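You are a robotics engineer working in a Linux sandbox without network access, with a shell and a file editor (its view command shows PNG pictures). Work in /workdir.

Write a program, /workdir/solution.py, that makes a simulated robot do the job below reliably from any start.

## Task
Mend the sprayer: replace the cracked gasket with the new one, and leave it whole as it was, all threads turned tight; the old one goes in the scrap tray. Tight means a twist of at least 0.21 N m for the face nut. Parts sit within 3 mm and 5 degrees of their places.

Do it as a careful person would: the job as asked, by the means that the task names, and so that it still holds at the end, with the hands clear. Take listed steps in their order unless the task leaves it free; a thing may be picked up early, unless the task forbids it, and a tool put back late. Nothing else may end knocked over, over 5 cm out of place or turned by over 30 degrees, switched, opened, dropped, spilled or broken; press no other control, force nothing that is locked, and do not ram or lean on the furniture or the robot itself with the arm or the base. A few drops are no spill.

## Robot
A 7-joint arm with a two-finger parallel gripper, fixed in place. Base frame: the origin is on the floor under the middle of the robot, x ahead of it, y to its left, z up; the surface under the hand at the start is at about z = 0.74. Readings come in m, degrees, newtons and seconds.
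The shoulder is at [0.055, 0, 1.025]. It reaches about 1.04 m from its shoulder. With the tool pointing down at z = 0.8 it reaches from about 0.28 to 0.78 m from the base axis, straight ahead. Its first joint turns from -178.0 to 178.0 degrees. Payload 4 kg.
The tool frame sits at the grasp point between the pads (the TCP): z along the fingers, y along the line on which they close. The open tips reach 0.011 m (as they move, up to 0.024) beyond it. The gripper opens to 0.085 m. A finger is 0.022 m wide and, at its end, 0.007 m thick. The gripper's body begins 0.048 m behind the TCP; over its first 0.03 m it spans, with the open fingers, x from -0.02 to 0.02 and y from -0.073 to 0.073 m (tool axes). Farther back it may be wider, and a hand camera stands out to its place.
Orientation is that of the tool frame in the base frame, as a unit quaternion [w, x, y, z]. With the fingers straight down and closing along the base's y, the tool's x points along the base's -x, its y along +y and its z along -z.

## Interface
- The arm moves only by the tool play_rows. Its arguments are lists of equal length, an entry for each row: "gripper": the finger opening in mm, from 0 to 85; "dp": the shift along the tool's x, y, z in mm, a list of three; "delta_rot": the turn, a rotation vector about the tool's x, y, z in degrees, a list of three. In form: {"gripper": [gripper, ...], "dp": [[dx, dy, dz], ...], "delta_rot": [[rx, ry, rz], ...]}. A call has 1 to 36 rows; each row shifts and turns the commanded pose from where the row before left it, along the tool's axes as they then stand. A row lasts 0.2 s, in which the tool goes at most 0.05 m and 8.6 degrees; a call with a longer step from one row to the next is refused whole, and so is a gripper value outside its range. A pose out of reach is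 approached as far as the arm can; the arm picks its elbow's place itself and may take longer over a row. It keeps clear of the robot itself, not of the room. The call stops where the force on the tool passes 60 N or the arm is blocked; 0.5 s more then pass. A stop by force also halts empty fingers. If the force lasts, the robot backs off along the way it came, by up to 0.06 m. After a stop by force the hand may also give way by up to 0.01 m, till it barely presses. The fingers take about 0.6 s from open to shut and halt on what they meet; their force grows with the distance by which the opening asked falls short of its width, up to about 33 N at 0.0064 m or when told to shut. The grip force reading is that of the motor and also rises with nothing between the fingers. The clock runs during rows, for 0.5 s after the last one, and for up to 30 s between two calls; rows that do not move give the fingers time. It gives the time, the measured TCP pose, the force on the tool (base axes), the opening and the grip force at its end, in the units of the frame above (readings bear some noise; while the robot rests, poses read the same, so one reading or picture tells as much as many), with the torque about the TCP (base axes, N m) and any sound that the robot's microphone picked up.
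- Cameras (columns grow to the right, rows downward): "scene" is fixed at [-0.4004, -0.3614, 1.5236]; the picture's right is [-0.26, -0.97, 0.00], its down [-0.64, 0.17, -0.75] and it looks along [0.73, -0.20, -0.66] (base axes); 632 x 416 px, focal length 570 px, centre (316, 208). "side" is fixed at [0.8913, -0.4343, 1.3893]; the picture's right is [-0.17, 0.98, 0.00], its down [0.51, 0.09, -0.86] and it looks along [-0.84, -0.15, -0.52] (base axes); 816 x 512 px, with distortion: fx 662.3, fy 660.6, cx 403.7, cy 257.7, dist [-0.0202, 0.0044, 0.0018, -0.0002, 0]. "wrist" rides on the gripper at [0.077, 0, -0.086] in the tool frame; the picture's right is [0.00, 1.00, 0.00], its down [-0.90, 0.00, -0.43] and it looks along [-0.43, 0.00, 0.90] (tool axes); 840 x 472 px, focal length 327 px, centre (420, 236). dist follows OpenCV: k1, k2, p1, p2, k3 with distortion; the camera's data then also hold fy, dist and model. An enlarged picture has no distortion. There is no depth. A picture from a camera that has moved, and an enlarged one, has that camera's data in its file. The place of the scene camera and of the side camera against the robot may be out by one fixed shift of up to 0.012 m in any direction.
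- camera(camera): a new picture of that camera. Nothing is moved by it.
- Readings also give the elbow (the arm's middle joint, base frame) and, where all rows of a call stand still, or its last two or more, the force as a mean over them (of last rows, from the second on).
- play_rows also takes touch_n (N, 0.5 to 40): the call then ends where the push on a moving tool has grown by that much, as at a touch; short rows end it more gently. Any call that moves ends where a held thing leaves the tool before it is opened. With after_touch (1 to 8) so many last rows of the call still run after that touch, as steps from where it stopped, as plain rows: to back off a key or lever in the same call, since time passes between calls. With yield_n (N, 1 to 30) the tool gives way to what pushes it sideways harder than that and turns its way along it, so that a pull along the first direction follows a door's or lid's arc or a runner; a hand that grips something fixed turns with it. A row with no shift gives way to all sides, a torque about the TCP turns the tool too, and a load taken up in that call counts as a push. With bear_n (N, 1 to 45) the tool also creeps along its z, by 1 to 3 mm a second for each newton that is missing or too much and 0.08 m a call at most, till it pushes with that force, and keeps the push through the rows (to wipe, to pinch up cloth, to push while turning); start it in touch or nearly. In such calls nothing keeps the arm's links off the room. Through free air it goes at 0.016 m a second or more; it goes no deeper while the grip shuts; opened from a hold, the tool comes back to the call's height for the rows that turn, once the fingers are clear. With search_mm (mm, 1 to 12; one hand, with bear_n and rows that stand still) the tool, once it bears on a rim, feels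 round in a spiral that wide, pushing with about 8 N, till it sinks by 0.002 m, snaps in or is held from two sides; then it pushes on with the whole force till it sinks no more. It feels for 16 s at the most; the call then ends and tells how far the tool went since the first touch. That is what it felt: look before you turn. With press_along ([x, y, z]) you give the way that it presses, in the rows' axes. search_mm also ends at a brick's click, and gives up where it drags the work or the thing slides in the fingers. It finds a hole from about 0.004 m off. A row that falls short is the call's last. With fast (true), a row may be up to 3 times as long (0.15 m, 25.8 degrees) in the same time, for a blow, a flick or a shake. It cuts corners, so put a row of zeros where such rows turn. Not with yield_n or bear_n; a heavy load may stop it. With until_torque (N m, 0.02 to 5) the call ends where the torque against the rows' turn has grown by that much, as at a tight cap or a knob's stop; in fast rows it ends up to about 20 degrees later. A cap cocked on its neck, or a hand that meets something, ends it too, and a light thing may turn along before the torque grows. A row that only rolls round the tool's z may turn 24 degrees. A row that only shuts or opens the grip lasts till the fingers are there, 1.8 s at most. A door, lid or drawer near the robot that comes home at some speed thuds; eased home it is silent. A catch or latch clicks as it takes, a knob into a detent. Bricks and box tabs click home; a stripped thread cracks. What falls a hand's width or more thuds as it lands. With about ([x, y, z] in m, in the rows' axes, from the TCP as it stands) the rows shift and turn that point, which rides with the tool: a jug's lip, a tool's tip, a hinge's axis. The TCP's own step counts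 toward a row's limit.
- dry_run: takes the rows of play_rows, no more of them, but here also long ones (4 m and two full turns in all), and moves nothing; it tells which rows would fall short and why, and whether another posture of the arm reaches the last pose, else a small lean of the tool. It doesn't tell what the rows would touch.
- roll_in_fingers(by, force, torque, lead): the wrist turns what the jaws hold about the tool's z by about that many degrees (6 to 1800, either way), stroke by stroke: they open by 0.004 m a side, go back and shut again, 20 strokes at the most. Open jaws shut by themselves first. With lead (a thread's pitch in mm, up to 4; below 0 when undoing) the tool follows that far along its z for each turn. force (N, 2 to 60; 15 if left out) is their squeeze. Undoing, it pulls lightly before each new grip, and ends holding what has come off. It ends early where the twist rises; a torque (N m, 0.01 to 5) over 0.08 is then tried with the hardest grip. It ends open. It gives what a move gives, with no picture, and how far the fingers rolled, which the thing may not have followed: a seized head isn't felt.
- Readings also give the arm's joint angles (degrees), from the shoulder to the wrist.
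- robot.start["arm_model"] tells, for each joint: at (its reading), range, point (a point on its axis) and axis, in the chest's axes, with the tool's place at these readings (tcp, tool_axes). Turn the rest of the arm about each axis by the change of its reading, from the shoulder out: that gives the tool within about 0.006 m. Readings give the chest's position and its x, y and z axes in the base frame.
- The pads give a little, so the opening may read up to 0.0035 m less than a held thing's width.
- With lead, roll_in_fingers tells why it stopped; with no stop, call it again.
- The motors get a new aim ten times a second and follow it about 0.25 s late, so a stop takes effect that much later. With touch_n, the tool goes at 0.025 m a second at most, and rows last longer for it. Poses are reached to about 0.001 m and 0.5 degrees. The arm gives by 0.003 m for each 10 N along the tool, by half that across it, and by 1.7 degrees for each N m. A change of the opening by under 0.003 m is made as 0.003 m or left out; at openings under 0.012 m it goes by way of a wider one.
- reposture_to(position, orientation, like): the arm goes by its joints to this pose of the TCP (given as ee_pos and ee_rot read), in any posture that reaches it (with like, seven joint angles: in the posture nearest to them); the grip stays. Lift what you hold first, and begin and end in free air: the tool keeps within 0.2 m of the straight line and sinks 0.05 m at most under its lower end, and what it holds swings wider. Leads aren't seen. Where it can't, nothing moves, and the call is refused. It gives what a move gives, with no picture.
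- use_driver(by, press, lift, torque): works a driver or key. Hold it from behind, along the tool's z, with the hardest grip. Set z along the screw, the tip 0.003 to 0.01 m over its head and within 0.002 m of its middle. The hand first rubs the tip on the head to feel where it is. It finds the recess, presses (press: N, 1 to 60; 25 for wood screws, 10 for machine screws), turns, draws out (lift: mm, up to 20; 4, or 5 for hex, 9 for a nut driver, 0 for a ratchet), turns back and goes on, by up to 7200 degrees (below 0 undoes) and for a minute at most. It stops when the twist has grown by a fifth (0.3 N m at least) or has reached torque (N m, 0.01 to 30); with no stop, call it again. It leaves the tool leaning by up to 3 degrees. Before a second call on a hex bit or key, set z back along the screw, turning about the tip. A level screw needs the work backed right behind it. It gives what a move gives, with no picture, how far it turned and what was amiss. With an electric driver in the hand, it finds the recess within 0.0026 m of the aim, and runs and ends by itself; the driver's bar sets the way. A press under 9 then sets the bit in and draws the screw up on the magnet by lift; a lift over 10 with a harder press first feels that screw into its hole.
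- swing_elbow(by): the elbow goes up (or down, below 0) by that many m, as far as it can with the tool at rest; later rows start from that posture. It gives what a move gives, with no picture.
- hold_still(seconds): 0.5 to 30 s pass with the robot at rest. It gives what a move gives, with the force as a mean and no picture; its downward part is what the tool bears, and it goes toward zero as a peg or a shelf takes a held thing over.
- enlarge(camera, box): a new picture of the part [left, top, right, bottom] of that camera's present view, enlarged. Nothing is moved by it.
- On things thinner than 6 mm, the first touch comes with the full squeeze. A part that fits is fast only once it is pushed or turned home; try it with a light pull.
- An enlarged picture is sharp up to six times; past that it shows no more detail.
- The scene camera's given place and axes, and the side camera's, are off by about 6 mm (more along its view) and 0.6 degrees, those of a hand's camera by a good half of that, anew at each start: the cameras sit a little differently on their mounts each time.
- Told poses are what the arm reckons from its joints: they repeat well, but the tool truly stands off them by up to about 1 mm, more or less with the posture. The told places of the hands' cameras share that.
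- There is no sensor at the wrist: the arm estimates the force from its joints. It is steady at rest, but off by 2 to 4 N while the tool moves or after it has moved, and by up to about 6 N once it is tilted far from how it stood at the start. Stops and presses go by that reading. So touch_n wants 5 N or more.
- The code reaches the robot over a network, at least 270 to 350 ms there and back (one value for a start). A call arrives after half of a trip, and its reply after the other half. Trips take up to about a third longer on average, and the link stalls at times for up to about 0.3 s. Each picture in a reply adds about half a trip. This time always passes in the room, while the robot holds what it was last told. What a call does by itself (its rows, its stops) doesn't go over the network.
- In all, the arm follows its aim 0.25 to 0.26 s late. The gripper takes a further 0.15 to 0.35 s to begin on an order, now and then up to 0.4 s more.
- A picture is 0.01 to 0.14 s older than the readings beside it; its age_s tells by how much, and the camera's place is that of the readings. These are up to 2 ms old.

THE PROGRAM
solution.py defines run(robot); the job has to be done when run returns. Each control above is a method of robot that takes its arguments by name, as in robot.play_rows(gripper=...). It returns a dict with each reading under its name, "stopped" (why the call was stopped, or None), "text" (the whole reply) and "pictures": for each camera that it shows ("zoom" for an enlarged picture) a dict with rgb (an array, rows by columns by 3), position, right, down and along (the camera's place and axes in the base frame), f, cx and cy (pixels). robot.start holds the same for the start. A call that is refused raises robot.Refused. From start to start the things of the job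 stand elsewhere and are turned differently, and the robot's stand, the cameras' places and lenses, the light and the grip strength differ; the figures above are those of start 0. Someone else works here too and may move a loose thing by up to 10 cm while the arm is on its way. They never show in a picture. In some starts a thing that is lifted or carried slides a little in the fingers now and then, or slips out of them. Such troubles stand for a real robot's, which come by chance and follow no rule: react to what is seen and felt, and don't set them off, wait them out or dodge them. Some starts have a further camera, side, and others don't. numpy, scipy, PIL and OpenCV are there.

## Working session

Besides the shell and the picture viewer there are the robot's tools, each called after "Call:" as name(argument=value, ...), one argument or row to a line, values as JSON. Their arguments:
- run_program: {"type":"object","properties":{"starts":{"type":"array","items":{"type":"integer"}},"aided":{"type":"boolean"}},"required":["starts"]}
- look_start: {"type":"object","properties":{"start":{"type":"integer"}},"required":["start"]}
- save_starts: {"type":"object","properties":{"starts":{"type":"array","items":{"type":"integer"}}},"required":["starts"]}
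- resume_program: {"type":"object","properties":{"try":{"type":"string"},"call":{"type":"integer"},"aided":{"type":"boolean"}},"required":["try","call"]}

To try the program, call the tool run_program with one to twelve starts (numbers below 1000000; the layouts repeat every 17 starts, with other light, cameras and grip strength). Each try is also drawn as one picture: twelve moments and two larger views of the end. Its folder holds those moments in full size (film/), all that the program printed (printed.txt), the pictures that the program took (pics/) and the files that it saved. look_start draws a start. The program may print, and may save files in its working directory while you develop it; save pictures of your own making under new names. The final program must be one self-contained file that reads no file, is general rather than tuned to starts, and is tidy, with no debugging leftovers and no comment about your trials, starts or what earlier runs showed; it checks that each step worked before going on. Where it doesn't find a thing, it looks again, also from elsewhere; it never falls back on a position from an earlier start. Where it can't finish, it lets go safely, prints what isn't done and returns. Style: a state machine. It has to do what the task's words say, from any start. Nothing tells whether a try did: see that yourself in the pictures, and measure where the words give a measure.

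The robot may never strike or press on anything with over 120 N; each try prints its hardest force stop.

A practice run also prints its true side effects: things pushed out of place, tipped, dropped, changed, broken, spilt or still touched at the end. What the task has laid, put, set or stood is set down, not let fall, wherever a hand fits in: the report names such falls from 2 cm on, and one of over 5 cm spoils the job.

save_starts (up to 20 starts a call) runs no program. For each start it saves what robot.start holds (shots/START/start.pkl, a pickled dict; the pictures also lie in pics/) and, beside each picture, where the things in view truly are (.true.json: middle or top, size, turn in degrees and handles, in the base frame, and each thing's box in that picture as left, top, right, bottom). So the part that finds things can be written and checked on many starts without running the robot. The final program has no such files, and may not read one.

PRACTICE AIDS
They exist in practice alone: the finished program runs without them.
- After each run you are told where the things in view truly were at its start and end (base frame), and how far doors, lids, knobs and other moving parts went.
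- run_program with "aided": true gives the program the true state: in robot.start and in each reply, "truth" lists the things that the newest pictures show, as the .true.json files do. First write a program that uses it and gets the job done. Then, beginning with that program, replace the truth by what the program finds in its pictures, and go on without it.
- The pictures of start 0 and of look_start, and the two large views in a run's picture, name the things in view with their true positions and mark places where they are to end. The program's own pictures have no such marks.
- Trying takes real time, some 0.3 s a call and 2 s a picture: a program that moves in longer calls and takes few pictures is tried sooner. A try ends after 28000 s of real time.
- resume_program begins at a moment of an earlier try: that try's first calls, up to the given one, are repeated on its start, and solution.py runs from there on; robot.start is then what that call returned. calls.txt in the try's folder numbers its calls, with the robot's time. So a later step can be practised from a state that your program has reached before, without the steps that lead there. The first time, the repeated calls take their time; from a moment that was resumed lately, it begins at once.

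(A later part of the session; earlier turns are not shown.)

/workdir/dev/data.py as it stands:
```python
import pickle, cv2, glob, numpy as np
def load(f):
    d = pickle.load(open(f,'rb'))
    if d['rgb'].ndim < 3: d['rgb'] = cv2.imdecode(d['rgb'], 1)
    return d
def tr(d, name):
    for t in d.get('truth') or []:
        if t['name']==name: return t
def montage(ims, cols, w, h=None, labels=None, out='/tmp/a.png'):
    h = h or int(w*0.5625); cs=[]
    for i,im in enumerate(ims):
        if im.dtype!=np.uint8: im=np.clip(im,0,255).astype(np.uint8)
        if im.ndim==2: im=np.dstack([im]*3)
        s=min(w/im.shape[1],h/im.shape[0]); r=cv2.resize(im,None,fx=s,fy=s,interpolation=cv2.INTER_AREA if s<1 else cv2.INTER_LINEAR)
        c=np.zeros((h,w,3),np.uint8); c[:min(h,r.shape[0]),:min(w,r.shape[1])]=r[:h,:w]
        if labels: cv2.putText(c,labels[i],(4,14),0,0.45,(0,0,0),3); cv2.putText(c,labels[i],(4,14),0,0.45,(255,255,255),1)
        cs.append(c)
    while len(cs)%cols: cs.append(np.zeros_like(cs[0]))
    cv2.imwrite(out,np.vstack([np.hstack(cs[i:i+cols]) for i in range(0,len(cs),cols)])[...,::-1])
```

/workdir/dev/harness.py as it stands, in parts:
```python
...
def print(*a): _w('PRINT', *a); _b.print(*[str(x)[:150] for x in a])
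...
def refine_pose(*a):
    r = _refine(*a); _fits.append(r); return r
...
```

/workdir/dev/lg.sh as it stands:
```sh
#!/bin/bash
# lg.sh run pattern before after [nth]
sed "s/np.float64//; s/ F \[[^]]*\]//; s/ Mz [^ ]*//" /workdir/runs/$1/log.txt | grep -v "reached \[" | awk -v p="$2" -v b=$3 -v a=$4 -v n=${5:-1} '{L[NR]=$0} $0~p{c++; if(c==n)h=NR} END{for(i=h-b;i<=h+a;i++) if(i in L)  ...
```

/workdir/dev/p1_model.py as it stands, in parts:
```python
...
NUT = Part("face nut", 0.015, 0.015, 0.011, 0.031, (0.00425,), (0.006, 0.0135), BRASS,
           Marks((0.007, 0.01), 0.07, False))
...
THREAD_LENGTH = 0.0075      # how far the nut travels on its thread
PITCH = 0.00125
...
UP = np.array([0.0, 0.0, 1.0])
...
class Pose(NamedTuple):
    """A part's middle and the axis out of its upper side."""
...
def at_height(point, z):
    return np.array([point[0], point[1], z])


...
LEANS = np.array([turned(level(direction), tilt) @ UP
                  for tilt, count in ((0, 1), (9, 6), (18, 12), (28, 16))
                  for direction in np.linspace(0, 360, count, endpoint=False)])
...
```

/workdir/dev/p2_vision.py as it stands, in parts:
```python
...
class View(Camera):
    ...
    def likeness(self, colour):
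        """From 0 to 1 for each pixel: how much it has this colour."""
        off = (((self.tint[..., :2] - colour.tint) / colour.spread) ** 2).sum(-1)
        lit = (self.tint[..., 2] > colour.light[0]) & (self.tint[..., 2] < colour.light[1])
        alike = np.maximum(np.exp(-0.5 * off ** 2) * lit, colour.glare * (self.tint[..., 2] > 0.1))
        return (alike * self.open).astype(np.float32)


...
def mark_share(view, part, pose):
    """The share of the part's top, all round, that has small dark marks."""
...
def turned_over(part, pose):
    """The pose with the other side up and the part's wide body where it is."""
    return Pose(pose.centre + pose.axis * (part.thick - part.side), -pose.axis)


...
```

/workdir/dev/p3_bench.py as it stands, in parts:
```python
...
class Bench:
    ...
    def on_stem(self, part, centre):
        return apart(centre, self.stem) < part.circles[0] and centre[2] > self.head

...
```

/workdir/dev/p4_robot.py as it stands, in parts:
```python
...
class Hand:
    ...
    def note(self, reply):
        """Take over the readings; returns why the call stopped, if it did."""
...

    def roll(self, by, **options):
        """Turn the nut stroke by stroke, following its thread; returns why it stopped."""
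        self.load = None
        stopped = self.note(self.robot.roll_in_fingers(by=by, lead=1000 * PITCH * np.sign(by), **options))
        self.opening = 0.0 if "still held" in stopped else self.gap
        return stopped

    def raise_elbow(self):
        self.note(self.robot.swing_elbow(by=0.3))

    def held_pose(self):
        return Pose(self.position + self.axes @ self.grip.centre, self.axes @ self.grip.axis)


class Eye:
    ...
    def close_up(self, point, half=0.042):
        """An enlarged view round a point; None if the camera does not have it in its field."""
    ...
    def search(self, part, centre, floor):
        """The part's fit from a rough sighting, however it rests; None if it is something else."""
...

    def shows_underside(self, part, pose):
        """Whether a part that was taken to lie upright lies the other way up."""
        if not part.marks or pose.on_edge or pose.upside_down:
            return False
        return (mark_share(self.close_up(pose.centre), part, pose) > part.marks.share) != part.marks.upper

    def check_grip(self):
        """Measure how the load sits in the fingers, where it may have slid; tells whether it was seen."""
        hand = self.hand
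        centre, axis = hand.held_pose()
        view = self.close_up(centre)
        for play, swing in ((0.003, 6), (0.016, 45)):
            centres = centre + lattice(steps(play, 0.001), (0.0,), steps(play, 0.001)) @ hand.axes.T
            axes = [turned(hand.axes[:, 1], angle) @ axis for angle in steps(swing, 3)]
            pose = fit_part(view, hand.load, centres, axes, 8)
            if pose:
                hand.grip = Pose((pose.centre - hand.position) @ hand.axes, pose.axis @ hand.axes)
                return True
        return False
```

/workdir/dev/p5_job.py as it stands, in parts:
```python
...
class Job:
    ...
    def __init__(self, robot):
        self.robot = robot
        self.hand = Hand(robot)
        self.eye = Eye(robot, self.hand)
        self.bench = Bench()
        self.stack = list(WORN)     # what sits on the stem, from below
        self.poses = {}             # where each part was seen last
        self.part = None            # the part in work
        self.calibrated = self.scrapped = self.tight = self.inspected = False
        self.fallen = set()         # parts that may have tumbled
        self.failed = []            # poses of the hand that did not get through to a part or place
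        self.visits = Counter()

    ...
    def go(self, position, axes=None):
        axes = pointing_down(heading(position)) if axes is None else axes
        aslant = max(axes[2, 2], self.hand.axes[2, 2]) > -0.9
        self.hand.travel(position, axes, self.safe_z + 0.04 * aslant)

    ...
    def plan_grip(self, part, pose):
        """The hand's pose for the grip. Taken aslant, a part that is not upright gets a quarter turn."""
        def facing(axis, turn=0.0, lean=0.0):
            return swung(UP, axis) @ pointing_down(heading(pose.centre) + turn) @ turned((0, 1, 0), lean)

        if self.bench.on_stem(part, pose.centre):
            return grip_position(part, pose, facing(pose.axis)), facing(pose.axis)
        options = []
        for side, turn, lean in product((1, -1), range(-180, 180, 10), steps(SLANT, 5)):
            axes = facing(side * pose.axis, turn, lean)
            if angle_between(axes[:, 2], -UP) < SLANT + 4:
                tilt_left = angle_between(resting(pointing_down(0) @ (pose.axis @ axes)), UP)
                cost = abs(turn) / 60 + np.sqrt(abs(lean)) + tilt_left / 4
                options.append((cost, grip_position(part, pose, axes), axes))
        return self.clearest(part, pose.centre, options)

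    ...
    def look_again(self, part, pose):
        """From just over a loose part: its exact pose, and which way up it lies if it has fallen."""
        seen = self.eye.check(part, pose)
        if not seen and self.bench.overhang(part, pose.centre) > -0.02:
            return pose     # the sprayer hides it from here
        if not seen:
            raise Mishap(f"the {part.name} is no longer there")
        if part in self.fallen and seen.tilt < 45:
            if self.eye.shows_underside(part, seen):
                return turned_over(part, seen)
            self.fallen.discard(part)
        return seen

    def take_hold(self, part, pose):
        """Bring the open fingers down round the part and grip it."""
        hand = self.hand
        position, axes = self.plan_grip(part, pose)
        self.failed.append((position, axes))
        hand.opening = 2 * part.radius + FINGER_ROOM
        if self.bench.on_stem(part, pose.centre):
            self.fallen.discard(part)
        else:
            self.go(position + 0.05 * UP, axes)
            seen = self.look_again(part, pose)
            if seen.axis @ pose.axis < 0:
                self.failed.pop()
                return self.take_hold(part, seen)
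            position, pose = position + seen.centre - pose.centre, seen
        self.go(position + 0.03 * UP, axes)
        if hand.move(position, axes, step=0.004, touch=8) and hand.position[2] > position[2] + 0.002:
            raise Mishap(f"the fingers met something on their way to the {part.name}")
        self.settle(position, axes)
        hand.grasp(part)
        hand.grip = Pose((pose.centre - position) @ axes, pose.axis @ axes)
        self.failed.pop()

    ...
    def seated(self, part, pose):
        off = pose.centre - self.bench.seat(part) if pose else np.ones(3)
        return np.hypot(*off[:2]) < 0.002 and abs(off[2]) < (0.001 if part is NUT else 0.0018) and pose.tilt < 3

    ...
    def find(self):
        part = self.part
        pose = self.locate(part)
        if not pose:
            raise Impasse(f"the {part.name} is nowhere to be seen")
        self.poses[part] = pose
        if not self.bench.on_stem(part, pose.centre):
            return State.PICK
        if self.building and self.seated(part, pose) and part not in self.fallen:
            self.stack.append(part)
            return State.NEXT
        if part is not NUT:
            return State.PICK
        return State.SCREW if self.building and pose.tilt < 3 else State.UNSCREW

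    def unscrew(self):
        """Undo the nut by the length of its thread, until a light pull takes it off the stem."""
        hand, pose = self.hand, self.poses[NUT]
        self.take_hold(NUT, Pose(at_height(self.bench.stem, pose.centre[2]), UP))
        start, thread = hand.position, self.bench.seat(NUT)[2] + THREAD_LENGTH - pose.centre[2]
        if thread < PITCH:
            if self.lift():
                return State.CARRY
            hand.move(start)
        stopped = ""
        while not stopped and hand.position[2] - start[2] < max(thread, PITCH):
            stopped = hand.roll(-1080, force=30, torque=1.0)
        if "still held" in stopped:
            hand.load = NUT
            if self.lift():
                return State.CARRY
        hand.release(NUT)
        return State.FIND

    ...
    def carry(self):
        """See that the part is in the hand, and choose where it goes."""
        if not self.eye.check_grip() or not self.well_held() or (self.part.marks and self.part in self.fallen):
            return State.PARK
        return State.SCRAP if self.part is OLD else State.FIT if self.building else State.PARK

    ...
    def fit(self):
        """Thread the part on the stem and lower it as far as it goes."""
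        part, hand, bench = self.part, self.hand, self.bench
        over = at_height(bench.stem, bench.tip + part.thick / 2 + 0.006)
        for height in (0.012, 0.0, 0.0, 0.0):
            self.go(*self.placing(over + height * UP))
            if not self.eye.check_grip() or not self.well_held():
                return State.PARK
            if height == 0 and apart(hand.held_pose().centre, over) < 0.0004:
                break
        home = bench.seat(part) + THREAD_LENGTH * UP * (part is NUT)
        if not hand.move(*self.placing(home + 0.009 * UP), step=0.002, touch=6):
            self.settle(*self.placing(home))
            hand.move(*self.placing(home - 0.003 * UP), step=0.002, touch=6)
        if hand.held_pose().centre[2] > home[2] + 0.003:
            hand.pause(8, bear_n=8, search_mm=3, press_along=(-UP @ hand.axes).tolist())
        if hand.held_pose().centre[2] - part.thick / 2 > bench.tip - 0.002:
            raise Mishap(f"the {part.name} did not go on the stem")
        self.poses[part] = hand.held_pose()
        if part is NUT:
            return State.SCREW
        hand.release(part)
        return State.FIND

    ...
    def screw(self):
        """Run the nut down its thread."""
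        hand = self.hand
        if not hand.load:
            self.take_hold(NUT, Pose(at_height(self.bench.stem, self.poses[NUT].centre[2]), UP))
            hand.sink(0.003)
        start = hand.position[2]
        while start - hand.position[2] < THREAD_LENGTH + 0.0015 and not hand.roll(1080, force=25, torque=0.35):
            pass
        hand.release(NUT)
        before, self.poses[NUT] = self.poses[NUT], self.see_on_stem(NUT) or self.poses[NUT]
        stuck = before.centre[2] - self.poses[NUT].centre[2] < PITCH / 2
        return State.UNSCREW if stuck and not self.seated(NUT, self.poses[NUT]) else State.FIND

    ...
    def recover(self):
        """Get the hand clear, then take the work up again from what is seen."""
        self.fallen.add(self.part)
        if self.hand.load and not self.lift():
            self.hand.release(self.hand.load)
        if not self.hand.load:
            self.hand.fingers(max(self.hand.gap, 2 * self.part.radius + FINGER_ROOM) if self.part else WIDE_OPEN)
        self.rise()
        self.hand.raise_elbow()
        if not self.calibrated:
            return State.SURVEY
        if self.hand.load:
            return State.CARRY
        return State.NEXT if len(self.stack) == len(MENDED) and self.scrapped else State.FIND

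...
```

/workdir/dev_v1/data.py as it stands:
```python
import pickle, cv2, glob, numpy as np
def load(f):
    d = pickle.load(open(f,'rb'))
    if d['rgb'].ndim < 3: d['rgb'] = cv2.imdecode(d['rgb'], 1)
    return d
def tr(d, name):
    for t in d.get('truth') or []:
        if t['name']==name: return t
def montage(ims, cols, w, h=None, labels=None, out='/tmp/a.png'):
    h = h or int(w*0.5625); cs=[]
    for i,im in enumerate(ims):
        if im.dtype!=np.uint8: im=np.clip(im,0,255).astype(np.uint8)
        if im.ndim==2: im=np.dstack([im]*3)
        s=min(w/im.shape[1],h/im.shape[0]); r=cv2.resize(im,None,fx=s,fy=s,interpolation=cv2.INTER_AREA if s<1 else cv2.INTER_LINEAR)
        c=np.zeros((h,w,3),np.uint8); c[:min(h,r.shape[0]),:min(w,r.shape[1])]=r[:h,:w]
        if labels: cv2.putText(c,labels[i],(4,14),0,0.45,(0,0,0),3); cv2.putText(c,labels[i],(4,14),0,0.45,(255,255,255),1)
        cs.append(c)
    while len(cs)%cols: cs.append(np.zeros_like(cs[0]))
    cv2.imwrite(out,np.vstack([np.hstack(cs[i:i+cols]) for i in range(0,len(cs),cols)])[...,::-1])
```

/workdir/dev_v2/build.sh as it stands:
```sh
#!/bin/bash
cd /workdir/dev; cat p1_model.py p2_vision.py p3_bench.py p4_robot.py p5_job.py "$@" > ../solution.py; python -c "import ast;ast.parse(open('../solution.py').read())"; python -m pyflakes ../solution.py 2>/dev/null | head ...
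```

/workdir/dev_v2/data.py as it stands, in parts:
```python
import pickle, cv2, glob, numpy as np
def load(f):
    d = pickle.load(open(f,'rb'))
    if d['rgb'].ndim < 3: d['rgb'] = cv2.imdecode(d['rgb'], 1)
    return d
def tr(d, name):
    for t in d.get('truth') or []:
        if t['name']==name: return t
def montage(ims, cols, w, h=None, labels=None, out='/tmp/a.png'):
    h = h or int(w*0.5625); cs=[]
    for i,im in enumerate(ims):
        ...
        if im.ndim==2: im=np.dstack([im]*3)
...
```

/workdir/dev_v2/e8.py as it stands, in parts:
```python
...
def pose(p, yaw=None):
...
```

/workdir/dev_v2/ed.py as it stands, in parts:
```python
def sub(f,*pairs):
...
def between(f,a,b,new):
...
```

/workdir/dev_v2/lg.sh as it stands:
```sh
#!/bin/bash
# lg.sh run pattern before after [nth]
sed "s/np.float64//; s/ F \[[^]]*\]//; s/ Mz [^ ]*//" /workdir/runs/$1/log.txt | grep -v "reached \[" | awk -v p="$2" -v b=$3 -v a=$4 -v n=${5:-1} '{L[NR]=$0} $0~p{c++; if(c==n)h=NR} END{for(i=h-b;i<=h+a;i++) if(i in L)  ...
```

```bash
cd /workdir/dev && python - <<'E'
import glob,re,pickle,numpy as np
from data import tr
flag={'036_start62':['cracked'],'036_start72':['nut','face'],'042_start61':['cracked'],'042_start68':['nut','face'],'042_start72':['cracked']}
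rows=[]
for f in sorted(glob.glob('/workdir/runs/0[34][0-9]_*/log.txt')):
    r=f.split('/')[3]
    if r[:3] not in('033','034','036','042'): continue
    L=open(f).read().split('\n'); forced=False
    for i,l in enumerate(L):
        if 'DROP' in l: forced=True
        m=re.search(r'the (.*) slipped',l)
        if m:
            p=re.search(r'#(\d+) .*?\[([^]]*)\] j7',L[i-1]); n=int(p[1]); h=np.array(eval(p[2]))/1000; t=None
            for k in range(n+1,n+45):
                try: d=pickle.load(open(f[:-7]+'v%03d.pkl'%k,'rb'))
                except: continue
                q=tr(d,m[1])
                if q: t=q
                if t and k>n+8: break
            dist=np.hypot(*(np.array(t['centre'])-h)[:2]) if t else -1
            key={'face nut':'nut','spray face':'face','cracked gasket':'cracked'}.get(m[1],m[1])
            rows.append((dist,r,key,'F' if forced else 'N',round(h[2],2),t and t.get('tilt'),'FLAG' if key in flag.get(r,[]) else '')); forced=False
rows.sort()
print(len(rows)); print(' '.join('%s%.0f/%s'%(r[3],r[0]*100,r[5]) for r in rows if r[0]<0.2 and not r[6]))
for r in rows:
    if r[0]>=0.2 or r[6]: print('%.2f'%r[0],*r[1:])
E
W=150 ./lg.sh 042_start80 "SCRAP: the cracked gasket slipped" 16 0 2
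```

```text
102
F-100/None F-100/None F-100/None F-100/None F-100/None N-100/None F-100/None N-100/None N-100/None N0/0 N0/0 N0/0 F0/0 N0/0 N0/0 F0/0 F0/0 N0/0 N0/0 N0/0 N0/0 F0/14 F0/0 F1/90 F1/0 F1/0 N1/0 F1/0 N1/0 N1/180 N1/0 N1/0 N1/0 F1/11 F2/167 N2/0 F2/34 F2/180 F2/90 F2/180 F2/154 F2/8 F3/180 F3/9 N3/90 N3/0 F4/0 N4/0 N4/180 F5/180 F5/14 F5/0 F6/90 N6/180 N7/180 F7/0 N7/0 F7/180 F7/0 N8/180 F8/0 F8/153 F9/180 F9/180 F9/180 F9/90 F9/180 F9/180 F10/180 F10/180 F11/0 F11/0 F11/0 F11/0 F11/153 F14/0 F14/180 N14/180 F15/155 N15/47 F16/0 N16/0 F16/0 F17/180 F18/180 F19/0
0.01 036_start72 face N 0.96 180 FLAG
0.06 036_start72 nut F 0.93 0 FLAG
0.07 042_start68 face F 0.92 0 FLAG
0.09 042_start68 face F 0.92 180 FLAG
0.22 042_start74 new gasket F 0.93 15 
0.22 036_start72 nut N 0.97 90 FLAG
0.28 036_start72 face F 0.92 180 FLAG
0.30 042_start61 face F 0.92 180 
0.30 042_start68 nut F 0.93 0 FLAG
0.34 036_start66 nut F 0.93 90 
0.38 042_start73 face F 0.92 0 
0.43 042_start75 nut F 0.93 0 
0.51 042_start61 cracked F 0.92 0 FLAG
0.52 042_start72 cracked F 0.92 108 FLAG
1.53 036_start62 cracked F 0.93 90 FLAG
2.49 036_start67 flow disc F 0.92 90 
#180 play 5  [235.1, -655.4, 925.2] j7 -21.1 gap 68.4 0.1 
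#181 play 3 {'touch_n': 15} [234.7, -656.6, 815.9] j7 -17.9 gap 68.4 0.2 
#182 enlarge [343, 144, 513, 313]
fit cracked gasket ok e0.99 c1.00 t13.9 [238.1, -654.5, 749.7] err [0.1, -0.5, -0.3] tt 14   0.1s
#183 play 1 {'touch_n': 15} [233.9, -656.0, 797.2] j7 -17.8 gap 68.4 0.0 
#184 play 8 {'touch_n': 8} [235.0, -656.1, 766.4] j7 -16.5 gap 68.4 0.1 
#185 enlarge [280, 206, 540, 466]
#186 play 1  [234.2, -655.4, 766.9] j7 -16.5 gap 68.4 0.0 
#187 play 3  [234.7, -655.7, 767.4] j7 -16.4 gap 45.6 30.8 
#188 play 3  [234.6, -655.4, 767.1] j7 -16.4 gap 49.2 8.6 
#189 play 6 {'touch_n': 12} [234.6, -655.2, 790.8] j7 -17.2 gap 49.2 8.6 
STATE carry cracked gasket
#190 enlarge [299, 189, 524, 414]
fit cracked gasket ok e0.91 c1.00 t14.7 [238.8, -651.7, 772.1] err [0.8, 1.3, -1.9] tt 14 tool [-2.1, 0.1, 19.5]  0.1s
STATE scrap cracked gasket
#191 play 6  [234.3, -654.9, 925.0] j7 -20.8 gap 46.0 0.0 heard: thud / stopped in row 6: the held thing left the tool; the commanded pose is now t
PRINT SCRAP: the cracked gasket slipped out of the fingers
```

```bash
cd /workdir/dev && cat > e4.py <<'E'
from ed import *
sub('p1_model.py', "(18, 12), (28, 16))", "(18, 12), (28, 16), (42, 18), (58, 20))")
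between('p4_robot.py', '    def shows_underside', '    def check_grip', '''    def shows_underside(self, part, pose):
        """Whether a part that was taken to lie upright lies the other way up, by its marks or its shape."""
        view = self.close_up(pose.centre)
        upright, over = (refine_pose(view, view.likeness(part.colour), part, guess, 3.0)
                         for guess in (pose, turned_over(part, pose)))
        marked = mark_share(view, part, pose) > part.marks.share
        return marked != part.marks.upper or over.edges > upright.edges + 0.07

''')
sub('p5_job.py',
'''        if part in self.fallen and seen.tilt < 45:
            if self.eye.shows_underside(part, seen):
                return turned_over(part, seen)
            self.fallen.discard(part)
        return seen
''','''        if part in self.fallen and part.marks and seen.tilt < 45 and self.eye.shows_underside(part, seen):
            return turned_over(part, seen)
        return seen
''',
'''        if self.bench.on_stem(part, pose.centre):
            self.fallen.discard(part)
        else:
            self.go(''','''        if not self.bench.on_stem(part, pose.centre):
            self.go(''',
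" or (self.part.marks and self.part in self.fallen):", ":",
"and self.seated(part, pose) and part not in self.fallen:", "and self.seated(part, pose) and part is self.threaded:",
'''        self.poses[part] = hand.held_pose()
        if part is NUT:''','''        self.poses[part], self.threaded = hand.held_pose(), part
        if part is NUT:''',
'''        self.fallen.add(self.part)
''','''        self.fallen.add(self.part)
        self.threaded = None
''',
'''        self.part = None            # the part in work
''','''        self.part = None            # the part in work
        self.threaded = None        # the part that was last put on the stem without a mishap
''',
'''        stopped = ""
        while not stopped and hand.position[2] - start[2] < max(thread, PITCH):
            stopped = hand.roll(-1080, force=30, torque=1.0)
        if "still held" in stopped:
''','''        if "still held" in hand.roll(-max(thread, PITCH), force=30, torque=1.0):
''',
'''        start = hand.position[2]
        while start - hand.position[2] < THREAD_LENGTH + 0.0015 and not hand.roll(1080, force=25, torque=0.35):
            pass
''','''        hand.roll(THREAD_LENGTH + 0.0015, force=25, torque=0.35)
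''',
'''        hand = self.hand
        if not hand.load:
            self.take_hold(NUT, Pose(at_height(self.bench.stem, self.poses[NUT].centre[2]), UP))
''','''        hand, self.threaded = self.hand, NUT
        if not hand.load:
            self.take_hold(NUT, Pose(at_height(self.bench.stem, self.poses[NUT].centre[2]), UP))
''')
between('p4_robot.py', '    def roll(self', '    def raise_elbow', '''    def roll(self, travel, **options):
        """Turn the nut this far down its thread (up, below zero); returns why it stopped earlier."""
        start, way, self.load = self.position[2], np.sign(travel), None
        for _ in range(5):
            stopped = self.note(self.robot.roll_in_fingers(by=1080 * way, lead=1000 * PITCH * way, **options))
            self.opening = 0.0 if "still held" in stopped else self.gap
            if stopped or (start - self.position[2]) / travel > 1:
                break
        return stopped

''')
E
python e4.py && grep -n "def unscrew" -A18 p5_job.py; grep -n "threaded" p5_job.py; ./build.sh harness.py
```

```text
386:    def unscrew(self):
387-        """Undo the nut by the length of its thread, until a light pull takes it off the stem."""
388-        hand, pose = self.hand, self.poses[NUT]
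389-        self.take_hold(NUT, Pose(at_height(self.bench.stem, pose.centre[2]), UP))
390-        start, thread = hand.position, self.bench.seat(NUT)[2] + THREAD_LENGTH - pose.centre[2]
391-        if thread < PITCH:
392-            if self.lift():
393-                return State.CARRY
394-            hand.move(start)
395-        if "still held" in hand.roll(-max(thread, PITCH), force=30, torque=1.0):
396-            hand.load = NUT
397-            if self.lift():
398-                return State.CARRY
399-        hand.release(NUT)
400-        return State.FIND
401-
402-    def pick(self):
403-        self.take_hold(self.part, self.poses[self.part])
404-        if not self.lift():
59:        self.threaded = None        # the part that was last put on the stem without a mishap
379:        if self.building and self.seated(part, pose) and part is self.threaded:
468:        self.poses[part], self.threaded = hand.held_pose(), part
484:        hand, self.threaded = self.hand, NUT
522:        self.threaded = None
1502 ../solution.py
```

```bash
cd /workdir; ls; ls dev; wc -l dev/p*.py solution.py; cat dev/build.sh; ls runs | tail -5
```

```text
dev
dev_v1
dev_v2
pics
runs
shots
solution.py
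start0
base.py
base2.py
bt.py
build.sh
cal_test.py
colstat.py
data.py
drop.py
e1.py
e2.py
e3.py
e4.py
e5.py
e6.py
e7.py
e8.py
e9.py
ed.py
ev.sh
f1.py
f2.py
fs.py
g1.py
g2.py
geo.py
harness.py
lg.sh
lv.py
m1.py
m2.py
m3.py
m4.py
mont.py
near.py
nutdata.py
ov.py
p1_model.py
p2_vision.py
p3_bench.py
p4_robot.py
p5_job.py
r52.py
rs.py
sd.py
sm.py
smm.sh
t44.py
vis0.py
vt.py
x1.py
x2.py
   248 dev/p1_model.py
   255 dev/p2_vision.py
   146 dev/p3_bench.py
   220 dev/p4_robot.py
   566 dev/p5_job.py
  1502 solution.py
  2937 total
#!/bin/bash
cd /workdir/dev; cat p1_model.py p2_vision.py p3_bench.py p4_robot.py p5_job.py "$@" > ../solution.py; python -c "import ast;ast.parse(open('../solution.py').read())"; python -m pyflakes ../solution.py 2>/dev/null | head; wc -l ../solution.py
042_start76
042_start77
042_start78
042_start79
042_start80
```

```bash
cd /workdir/dev; cat p1_model.py p2_vision.py
```

```text
"""Mend the sprayer: replace its cracked gasket and screw it together again.

The sprayer is a head with an upright stem that carries, from below, a gasket, a flow disc, a spray
face and a nut. A state machine takes the stack off, puts the cracked gasket into the scrap tray,
builds the stack again on the new gasket and tightens the nut. Everything is located with the wrist
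camera, which is calibrated on the sprayer first. Lengths are in metres, angles in degrees.
"""
from collections import Counter
from enum import Enum, auto
from itertools import product
from typing import NamedTuple

import cv2
import numpy as np
from scipy.optimize import least_squares
from scipy.spatial.transform import Rotation

# ---------------------------------------------------------------------------------------------
# The things of the job
# ---------------------------------------------------------------------------------------------


class Colour(NamedTuple):
    """Logarithms of red/green, blue/green and brightness, all relative to the bench's wood."""
    tint: tuple
    spread: tuple
    light: tuple = (-9.0, 9.0)
    glare: float = 0.0   # how much a washed-out pixel counts as this colour


WOOD = Colour((0.0, 0.0), (0.12, 0.16), (-1.2, 0.6))
BRASS = Colour((0.05, -0.56), (0.22, 0.28), glare=0.5)
BLUE = Colour((-0.55, 0.82), (0.32, 0.38))
RED = Colour((0.83, 0.07), (0.32, 0.32))
YELLOW = Colour((0.12, -1.12), (0.3, 0.66))
STEEL = Colour((-0.15, 0.26), (0.19, 0.17), (-0.65, 9.0))
GREY = Colour((-0.13, 0.22), (0.15, 0.15), (-1.6, -0.15))


class Marks(NamedTuple):
    """Small dark marks that only one side of a part has: spray holes, or the shadow of a neck."""
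    band: tuple      # radii between which they lie
    share: float     # how much of that band they cover at the least
    upper: bool      # whether they are on the upper side


class Part(NamedTuple):
    """A flat ring that goes on the stem."""
    name: str
    radius: float
    thick: float
    side: float      # how far down from the top it keeps its full radius
    seat: float      # height of its underside above the head
    circles: tuple   # radii of the further edges on its top, the hole first
    band: tuple      # radii between which the top has the part's colour
    colour: Colour
    marks: Marks = None
    soft: bool = False


OLD = Part("cracked gasket", 0.026, 0.008, 0.008, 0.0, (0.01035,), (0.013, 0.024), GREY, soft=True)
NEW = Part("new gasket", 0.026, 0.008, 0.008, 0.0, (0.01035,), (0.013, 0.024), RED, soft=True)
DISC = Part("flow disc", 0.0236, 0.009, 0.009, 0.008, (0.0046,), (0.007, 0.0215), STEEL,
            Marks((0.015, 0.017), 0.13, True))
FACE = Part("spray face", 0.029, 0.014, 0.014, 0.017, (0.0046, 0.0245), (0.0257, 0.028), BLUE,
            Marks((0.017, 0.021), 0.25, True))
NUT = Part("face nut", 0.015, 0.015, 0.011, 0.031, (0.00425,), (0.006, 0.0135), BRASS,
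           Marks((0.007, 0.01), 0.07, False))
PARTS = (OLD, NEW, DISC, FACE, NUT)
WORN = (OLD, DISC, FACE, NUT)
MENDED = (NEW, DISC, FACE, NUT)

BENCH_ABOUT = 0.74          # the bench's height until it has been felt
HEAD_HEIGHT = 0.100         # head above the bench
STEM_HEIGHT = 0.043         # stem's tip above the head
THREAD_LENGTH = 0.0075      # how far the nut travels on its thread
PITCH = 0.00125
TIGHT = 0.21                # N m
TRAY_SIZE = np.array([0.140, 0.110])
TRAY_FLOOR, TRAY_RIM = 0.004, 0.024
SPRAYER_OUTLINE = ((0.035, 0.133), (0.014, 0.146))     # radius and height of the stack, and of the stem
LEVER_REACH, LEVER_HEIGHT = 0.07, 0.085

# ---------------------------------------------------------------------------------------------
# Geometry
# ---------------------------------------------------------------------------------------------

UP = np.array([0.0, 0.0, 1.0])
SHOULDER = np.array([0.055, 0.0, 1.025])
UPPER_ARM, FOREARM = 0.4208, 0.3143
WRIST_BEHIND = 0.3095       # from the TCP back to the wrist joint
WRIST_NEAR, WRIST_FAR = 0.29, 0.727     # from the shoulder, the elbow neither folded nor straight
WRIST_BEND, WRIST_TURN = 111, 162       # ranges of the last two joints, with a margin
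CAMERA_AT = np.array([0.0768, 0.0, -0.0855])
CAMERA_AXES = np.array([[0.0, -0.9023, -0.4310], [1.0, 0.0, 0.0], [0.0, -0.4310, 0.9023]])


class Pose(NamedTuple):
    """A part's middle and the axis out of its upper side."""
    centre: np.ndarray
    axis: np.ndarray

    @property
    def tilt(self):
        return angle_between(self.axis, UP)

    @property
    def on_edge(self):
        return abs(self.axis[2]) < 0.5

    @property
    def upside_down(self):
        return self.axis[2] <= -0.5


def unit(vector):
    return vector / np.maximum(np.linalg.norm(vector, axis=-1, keepdims=True), 1e-12)


def wrap(angle):
    return (angle + 180.0) % 360.0 - 180.0


def angle_between(a, b):
    return np.degrees(np.arccos(np.clip(a @ b, -1.0, 1.0)))


def apart(a, b):
    """Distance on the ground plan."""
    return np.linalg.norm(np.asarray(a)[..., :2] - np.asarray(b)[..., :2], axis=-1)


def at_height(point, z):
    return np.array([point[0], point[1], z])


def level(angle):
    """The level unit vector of this heading."""
    return np.array([np.cos(np.radians(angle)), np.sin(np.radians(angle)), 0.0])


def heading(point):
    return np.degrees(np.arctan2(point[1] - SHOULDER[1], point[0] - SHOULDER[0]))


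def yaw_of(axes):
    return np.degrees(np.arctan2(axes[1, 0], axes[0, 0]))


def turned(axis, angle):
    return Rotation.from_rotvec(np.asarray(axis) * np.radians(angle)).as_matrix()


def swung(a, b):
    """The shortest rotation from direction a to direction b."""
    return turned(unit(np.cross(a, b)), angle_between(a, b))


def rotation_vector(matrix):
    return Rotation.from_matrix(matrix).as_rotvec(degrees=True)


def pointing_down(yaw):
    """Tool axes with the fingers straight down and the camera towards this heading."""
    return np.column_stack([level(yaw), np.cross(-UP, level(yaw)), -UP])


def wrist_angles(position, axes):
    """The last two joints' angles for this pose, the elbow up; infinite if it is out of reach."""
    wrist = position - WRIST_BEHIND * axes[:, 2] - SHOULDER
    span = np.linalg.norm(wrist)
    if np.hypot(*wrist[:2]) < WRIST_NEAR or span > WRIST_FAR:
        return np.inf, np.inf
    dip = np.degrees(np.arccos((span ** 2 + FOREARM ** 2 - UPPER_ARM ** 2) / (2 * span * FOREARM)))
    forearm = turned(unit(np.cross(UP, wrist)), dip) @ unit(wrist)
    hinge = unit(np.cross(axes[:, 2], forearm))
    return angle_between(forearm, axes[:, 2]), angle_between(hinge, axes[:, 1])


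def reachable(position, axes, turn=180):
    bent, spun = wrist_angles(position, axes)
    return bent < WRIST_BEND and spun <= turn


def leaning_out(position, axes, angle):
    """The axes with the fingers swung away from the robot."""
    return turned(level(heading(position) - 90.0), angle) @ axes


def within_reach(position, axes):
    """The axes, leaning out or in no more than it takes to reach this position."""
    leans = (leaning_out(position, axes, angle) for angle in sorted(range(-45, 46), key=abs))
    return next((lean for lean in leans if reachable(position, lean)), axes)


def finger_reach(gap):
    """How far the tips stand beyond the TCP: the fingers swing on parallel links."""
    return np.sqrt(0.0575 ** 2 - (gap / 2 - 0.0055) ** 2) - 0.0333


def lattice(xs, ys, zs):
    return np.array(list(product(xs, ys, zs)), float)


def steps(half, step):
    """Values from -half to half, with zero among them."""
    count = int(round(half / step))
    return np.arange(-count, count + 1) * step


def finger_points(gap, tip):
    """Outline of the finger on the tool's +y side, with its links."""
    return np.vstack([
        lattice((-0.011, 0.0, 0.011), (gap / 2, gap / 2 + 0.008), (tip,)),
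        lattice((-0.012, 0.012), (gap / 2, gap / 2 + 0.014), (tip - 0.014,)),
        lattice((-0.017, 0.017), (gap / 2, gap / 2 + 0.026), (tip - 0.04,)),
        lattice((-0.02, 0.02), (0.02, 0.073), (-0.048,))])


def hand_points(gap, tip):
    """Outline of the whole hand in the tool frame."""
    finger = finger_points(gap, tip)
    ring = np.array([level(angle) for angle in range(0, 360, 30)])
    return np.vstack([
        finger, finger * [1, -1, 1], 0.043 * ring - 0.08 * UP, 0.052 * ring - 0.15 * UP,
        0.055 * ring - 0.25 * UP, lattice((-0.07, -0.05), steps(0.025, 0.025), (-0.062,)),
        CAMERA_AT + lattice(steps(0.017, 0.017), steps(0.02, 0.02), (0.014, -0.015)),
        lattice((0.085,), steps(0.045, 0.045), (-0.15,))])


def rim(centre, axis, radius, count):
    """Points round a circle and their outward directions; centre and axis may be arrays of many."""
    axis = np.asarray(axis)
    first = unit(np.cross(axis, [0.6, 0.8, 0.001]))[..., None, :]
    second = np.cross(axis[..., None, :], first)
    angle = np.linspace(0, 2 * np.pi, count, endpoint=False)[:, None]
    outward = np.cos(angle) * first + np.sin(angle) * second
    return np.asarray(centre)[..., None, :] + radius * outward, outward


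# Axes that a part may have when it has come to rest on something, the upright one first.
LEANS = np.array([turned(level(direction), tilt) @ UP
                  for tilt, count in ((0, 1), (9, 6), (18, 12), (28, 16), (42, 18), (58, 20))
                  for direction in np.linspace(0, 360, count, endpoint=False)])

ON_EDGE = np.array([level(direction) for direction in range(0, 180, 10)])


# ---------------------------------------------------------------------------------------------
# Seeing
# ---------------------------------------------------------------------------------------------


def tints(rgb):
    red, green, blue = np.moveaxis(np.log(cv2.blur(rgb.astype(np.float32), (3, 3)) + 8), -1, 0)
    return np.dstack([red - green, blue - green, (red + green + blue) / 3])


def wood_tint(rgb):
    """The colour of the bench in this picture; it stands for the light and the camera's cast."""
    tint = tints(rgb).reshape(-1, 3)
    woody = np.all((tint > [0.02, -0.75, 4.4]) & (tint < [0.42, -0.15, 9.0]), axis=1)
    return np.median(tint[woody], axis=0) if woody.any() else np.array([0.2, -0.35, 5.1])


class Camera:
    """A pinhole camera; mount is its error (shift, rotation vector) in its own axes."""

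    def __init__(self, origin, axes, focal, middle, mount=np.zeros(6)):
        axes = Rotation.from_matrix(axes).as_matrix()
        self.origin = origin + axes @ mount[:3]
        self.axes = axes @ Rotation.from_rotvec(mount[3:]).as_matrix()
        self.focal, self.middle = focal, np.asarray(middle, float)

    @staticmethod
    def of(picture):
        axes = np.column_stack([picture["right"], picture["down"], picture["along"]])
        return Camera(np.array(picture["position"]), axes, picture["f"], (picture["cx"], picture["cy"]))

    def local(self, points):
        return (points - self.origin) @ self.axes

    def project(self, points):
        """Column and row as array indices; points behind the camera land far outside."""
        local = self.local(points)
        return self.middle - 0.5 + self.focal * local[..., :2] / np.maximum(local[..., 2:], 1e-4)

    def on_plane(self, pixel, z):
        ray = self.axes @ np.append((np.asarray(pixel) + 0.5 - self.middle) / self.focal, 1.0)
        return self.origin + ray * (z - self.origin[2]) / min(ray[2], -1e-6)

    def scale(self, point):
        """Pixels per metre at this point."""
        return self.focal / max(self.local(point)[2], 0.02)


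class View(Camera):
    """A picture with its camera."""

    def __init__(self, picture, wood, mount=np.zeros(6)):
        told = Camera.of(picture)
        super().__init__(told.origin, told.axes, told.focal, told.middle, mount)
        self.tint = tints(picture["rgb"]) - wood
        self.tone = np.log(picture["rgb"].astype(np.float32) + 40)
        self.open = np.ones(self.tint.shape[:2], np.uint8)

    def hide(self, points, margin):
        """Leave out what lies behind the hull of these points."""
        hull = cv2.convexHull(np.clip(self.project(points), -2e4, 2e4).astype(np.int32))
        cv2.fillConvexPoly(self.open, hull, 0)
        cv2.polylines(self.open, [hull], True, 0, max(1, int(2 * margin * self.scale(points[0]))))

    def pick(self, image, pixels):
        """The image's values at these pixels, zero outside."""
        column, row = np.moveaxis(np.rint(np.clip(pixels, -9, 9999)).astype(np.int32), -1, 0)
        height, width = image.shape[:2]
        values = image[np.clip(row, 0, height - 1), np.clip(column, 0, width - 1)]
        values[(column < 0) | (column >= width) | (row < 0) | (row >= height)] = 0
        return values

    def shows(self, points):
        return self.pick(self.open, self.project(points)) > 0

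    def likeness(self, colour):
        """From 0 to 1 for each pixel: how much it has this colour."""
        off = (((self.tint[..., :2] - colour.tint) / colour.spread) ** 2).sum(-1)
        lit = (self.tint[..., 2] > colour.light[0]) & (self.tint[..., 2] < colour.light[1])
        alike = np.maximum(np.exp(-0.5 * off ** 2) * lit, colour.glare * (self.tint[..., 2] > 0.1))
        return (alike * self.open).astype(np.float32)


LIKELY, SURE = 0.62, 0.88   # shares of a part's edges that a picture must have


class Fit(NamedTuple):
    pose: Pose
    edges: float    # share of the part's visible edges that the picture has
    colour: float   # share of its top that has its colour

    @property
    def good(self):
        return self.edges > max(LIKELY, 1 - self.colour / 2) and self.colour > 0.35


def part_edges(view, part, centre, axis, density):
    """Where a part's circular edges fall in the picture: pixels, normals, and which can be seen."""
    front = axis * np.copysign(1, ((view.origin - centre) * axis).sum(-1, keepdims=True))
    body, end = axis * (part.thick - part.side) / 2, front * part.thick / 2
    circles = [(body + front * part.side / 2, part.radius, 4), (body - front * part.side / 2, part.radius, 4),
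               (end, part.circles[0], 2), *((end, radius, 3) for radius in part.circles[1:])]
    pixels, normals, seen = [], [], []
    for index, (shift, radius, weight) in enumerate(circles):
        points, outward = rim(centre + shift, axis, radius, weight * density)
        pixel = view.project(points)
        along = unit(np.roll(pixel, -1, -2) - np.roll(pixel, 1, -2))
        facing = (unit(view.origin - points) * outward).sum(-1) > 0.1
        pixels.append(pixel)
        normals.append(along[..., ::-1] * [1, -1])
        seen.append((view.pick(view.open, pixel) > 0) & (facing | (index != 1)))
    return np.concatenate(pixels, -2), np.concatenate(normals, -2), np.concatenate(seen, -1)


def colour_share(view, likeness, part, centre, axis, count):
    """How much the part has its colour where the light falls: on top, or on its wall if it stands on edge."""
    body = centre + axis * (part.thick - part.side) / 2
    top = body + axis * np.sign(axis[..., 2:]) * part.side / 2
    top = np.concatenate([rim(top, axis, radius, count)[0] for radius in part.band], -2)
    across = unit(np.cross(axis, UP + unit(view.origin - centre)))[..., None, :]
    angle = np.linspace(-0.9, 0.9, 2 * count)[:, None]
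    wall = np.sin(angle) * across + np.cos(angle) * np.cross(across, axis[..., None, :])
    on_edge = np.abs(axis[..., None, 2:]) < 0.5
    pixels = view.project(np.where(on_edge, body[..., None, :] + part.radius * wall, top))
    return view.pick(likeness, pixels).sum(-1) / np.maximum(view.pick(view.open, pixels).sum(-1), count)


def rate_poses(view, likeness, part, centres, axes, spacing):
    """For many poses at once: how well edges and colour agree with the picture, to their spacing."""
    blur = max(0.7, 0.6 * spacing * view.scale(centres.mean(0)))
    down, across = np.gradient(cv2.GaussianBlur(view.tone, (0, 0), blur) * blur, axis=(0, 1))
    tensor = np.dstack([(across * across).sum(-1), (across * down).sum(-1), (down * down).sum(-1)])
    ratings = []
    for first in range(0, len(centres), 2000):
        centre, axis = centres[first:first + 2000], axes[first:first + 2000]
        pixels, normals, seen = part_edges(view, part, centre, axis, 7)
        x, y = np.moveaxis(normals, -1, 0)
        power = (view.pick(tensor, pixels) * np.stack([x * x, 2 * x * y, y * y], -1)).sum(-1)
        strength = np.sqrt(np.maximum(power, 0))
        edges = (seen * strength / (strength + 0.06)).sum(-1) / np.maximum(seen.sum(-1), 30)
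        ratings.append(edges + 0.4 * colour_share(view, likeness, part, centre, axis, 10))
    return np.concatenate(ratings)


def nearest_edges(tone, pixels, normals, reach):
    """Along each normal, how far off the strongest nearby edge lies, and whether there is one."""
    along = steps(reach + 1.5, 0.5)
    line = (pixels[:, None] + normals[:, None] * along[:, None]).astype(np.float32)
    profile = cv2.remap(tone, line[..., 0], line[..., 1], cv2.INTER_LINEAR, None, cv2.BORDER_REPLICATE)
    slope = np.linalg.norm(profile[:, 2:] - profile[:, :-2], axis=2)
    before, here, after, along = slope[:, :-2], slope[:, 1:-1], slope[:, 2:], along[2:-2]
    peaks = here * ((here >= before) & (here >= after))
    best = np.argmax(np.sqrt(peaks) * np.exp(-0.5 * (along / reach) ** 2), axis=1)
    index = np.arange(len(best)), best
    bend = np.minimum(before[index] - 2 * here[index] + after[index], -1e-6)
    return along[best] + np.clip(0.25 * (before[index] - after[index]) / bend, -0.5, 0.5), peaks[index] > 0.03


def refine_pose(view, likeness, part, pose, tilt_play):
    """Pull a pose onto the picture's edges; tilt_play is how far its axis is expected to be out."""
    tone = cv2.GaussianBlur(view.tone, (0, 0), 0.8)
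    scale = view.scale(pose.centre)
    sideways = rim(np.zeros(3), pose.axis, 1.0, 4)[1][:2]

    def posed(x):
        return Pose(pose.centre + x[:3] / 1000, unit(pose.axis + np.radians(x[3:]) @ sideways))

    def misfit(x, found, normals, used):
        off = ((part_edges(view, part, *posed(x), 20)[0] - found) * normals).sum(-1)[used]
        return np.concatenate([off / max(0.7, 0.00015 * scale), np.repeat(x[3:], 9) / tilt_play / 3])

    x = np.zeros(5)
    for reach in (0.0016, 0.0011, 0.0007, 0.0004):
        pixels, normals, seen = part_edges(view, part, *posed(x), 20)
        off, there = nearest_edges(tone, pixels, normals, max(1.5, reach * scale))
        x = least_squares(misfit, x, loss="cauchy", max_nfev=12,
                          args=(pixels + normals * off[:, None], normals, seen & there)).x
    pixels, normals, seen = part_edges(view, part, *posed(x), 20)
    near = max(1.0, 0.0003 * scale)
    off, there = nearest_edges(tone, pixels, normals, 1.5 * near)
    edges = (seen & there & (np.abs(off) < near)).sum() / max(seen.sum(), 100)
    return Fit(posed(x), edges, colour_share(view, likeness, part, *posed(x), 24))


def best_fit(view, part, centres, axes=(UP,), tilt_play=3.0, spacing=0.001):
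    """The part's fit, starting from the best of these centres and axes; None if it is not there."""
    centres, axes = np.repeat(centres, len(axes), axis=0), np.tile(axes, (len(centres), 1))
    likeness = view.likeness(part.colour)
    ratings = rate_poses(view, likeness, part, centres, axes, spacing)
    fits = []
    for _ in range(3):
        best = np.argmax(ratings)
        fit = refine_pose(view, likeness, part, Pose(centres[best], axes[best]), tilt_play)
        if fit.good and np.linalg.norm(fit.pose.centre - centres[best]) < 0.03:
            fits.append(fit)
            if fit.edges > SURE:
                break
        ratings[(np.linalg.norm(centres - centres[best], axis=1) < 0.003) & (axes @ axes[best] > 0.99)] = -1
    return max(fits, key=lambda fit: fit.edges, default=None)


def fit_part(*arguments, **options):
    """The pose of the best fit, or None."""
    fit = best_fit(*arguments, **options)
    return fit and fit.pose


def mistaken(view, part, fit):
    """Whether another part explains what is seen there better."""
    centres = around(view, fit.pose.centre, 0.004, 0.024)
    rivals = (best_fit(view, other, centres, (fit.pose.axis,)) for other in PARTS if other is not part)
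    return any(rival and rival.edges > fit.edges for rival in rivals)


def mark_share(view, part, pose):
    """The share of the part's top, all round, that has small dark marks."""
    size = 2 * int(0.0025 * view.scale(pose.centre)) + 3
    dark = cv2.morphologyEx(cv2.GaussianBlur(view.tone.mean(-1), (0, 0), 1), cv2.MORPH_BLACKHAT,
                            cv2.getStructuringElement(cv2.MORPH_ELLIPSE, (size, size))) * view.open
    top = pose.centre + pose.axis * part.thick / 2
    rings = [rim(top, pose.axis, radius, 180)[0] for radius in np.linspace(*part.marks.band, 9)]
    return np.mean(view.pick(dark, view.project(np.array(rings))).max(0) > 0.1)


def turned_over(part, pose):
    """The pose with the other side up and the part's wide body where it is."""
    return Pose(pose.centre + pose.axis * (part.thick - part.side), -pose.axis)


def around(view, point, sideways, depth, spacing=0.001):
    """Centres near a point: a level grid, repeated along the line of sight."""
    sight = (view.origin - point) / (view.origin - point)[2]
    grid = lattice(steps(sideways, spacing), steps(sideways, spacing), steps(depth, 4 * spacing))
    return point + grid * [1, 1, 0] + grid[:, 2:] * sight


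def solve_mount(pictures, sightings, height):
    """The wrist camera's mounting error, and the true place of a point seen from several sides.

    sightings holds the point in the camera's frame for each picture; its height was felt.
    """
    def misfit(x):
        mount, point = x[:6], np.append(x[6:], height)
        rows = [mount[:3] / 0.004, mount[3:] / np.radians(0.4)]
        for (origin, axes), seen in zip(pictures, sightings):
            off = Camera(origin, axes, 1.0, (0, 0), mount).local(point) - seen
            deep = off @ unit(seen)
            rows += [(off - deep * unit(seen)) / 0.00015, [deep / 0.0006]]
        return np.concatenate(rows)

    start = np.mean([origin + axes @ seen for (origin, axes), seen in zip(pictures, sightings)], axis=0)
    solved = least_squares(misfit, np.r_[np.zeros(6), start[:2]], x_scale=1e-3, loss="soft_l1")
    return solved.x[:6], np.append(solved.x[6:], height), np.sqrt(np.mean(solved.fun[6:] ** 2))
```

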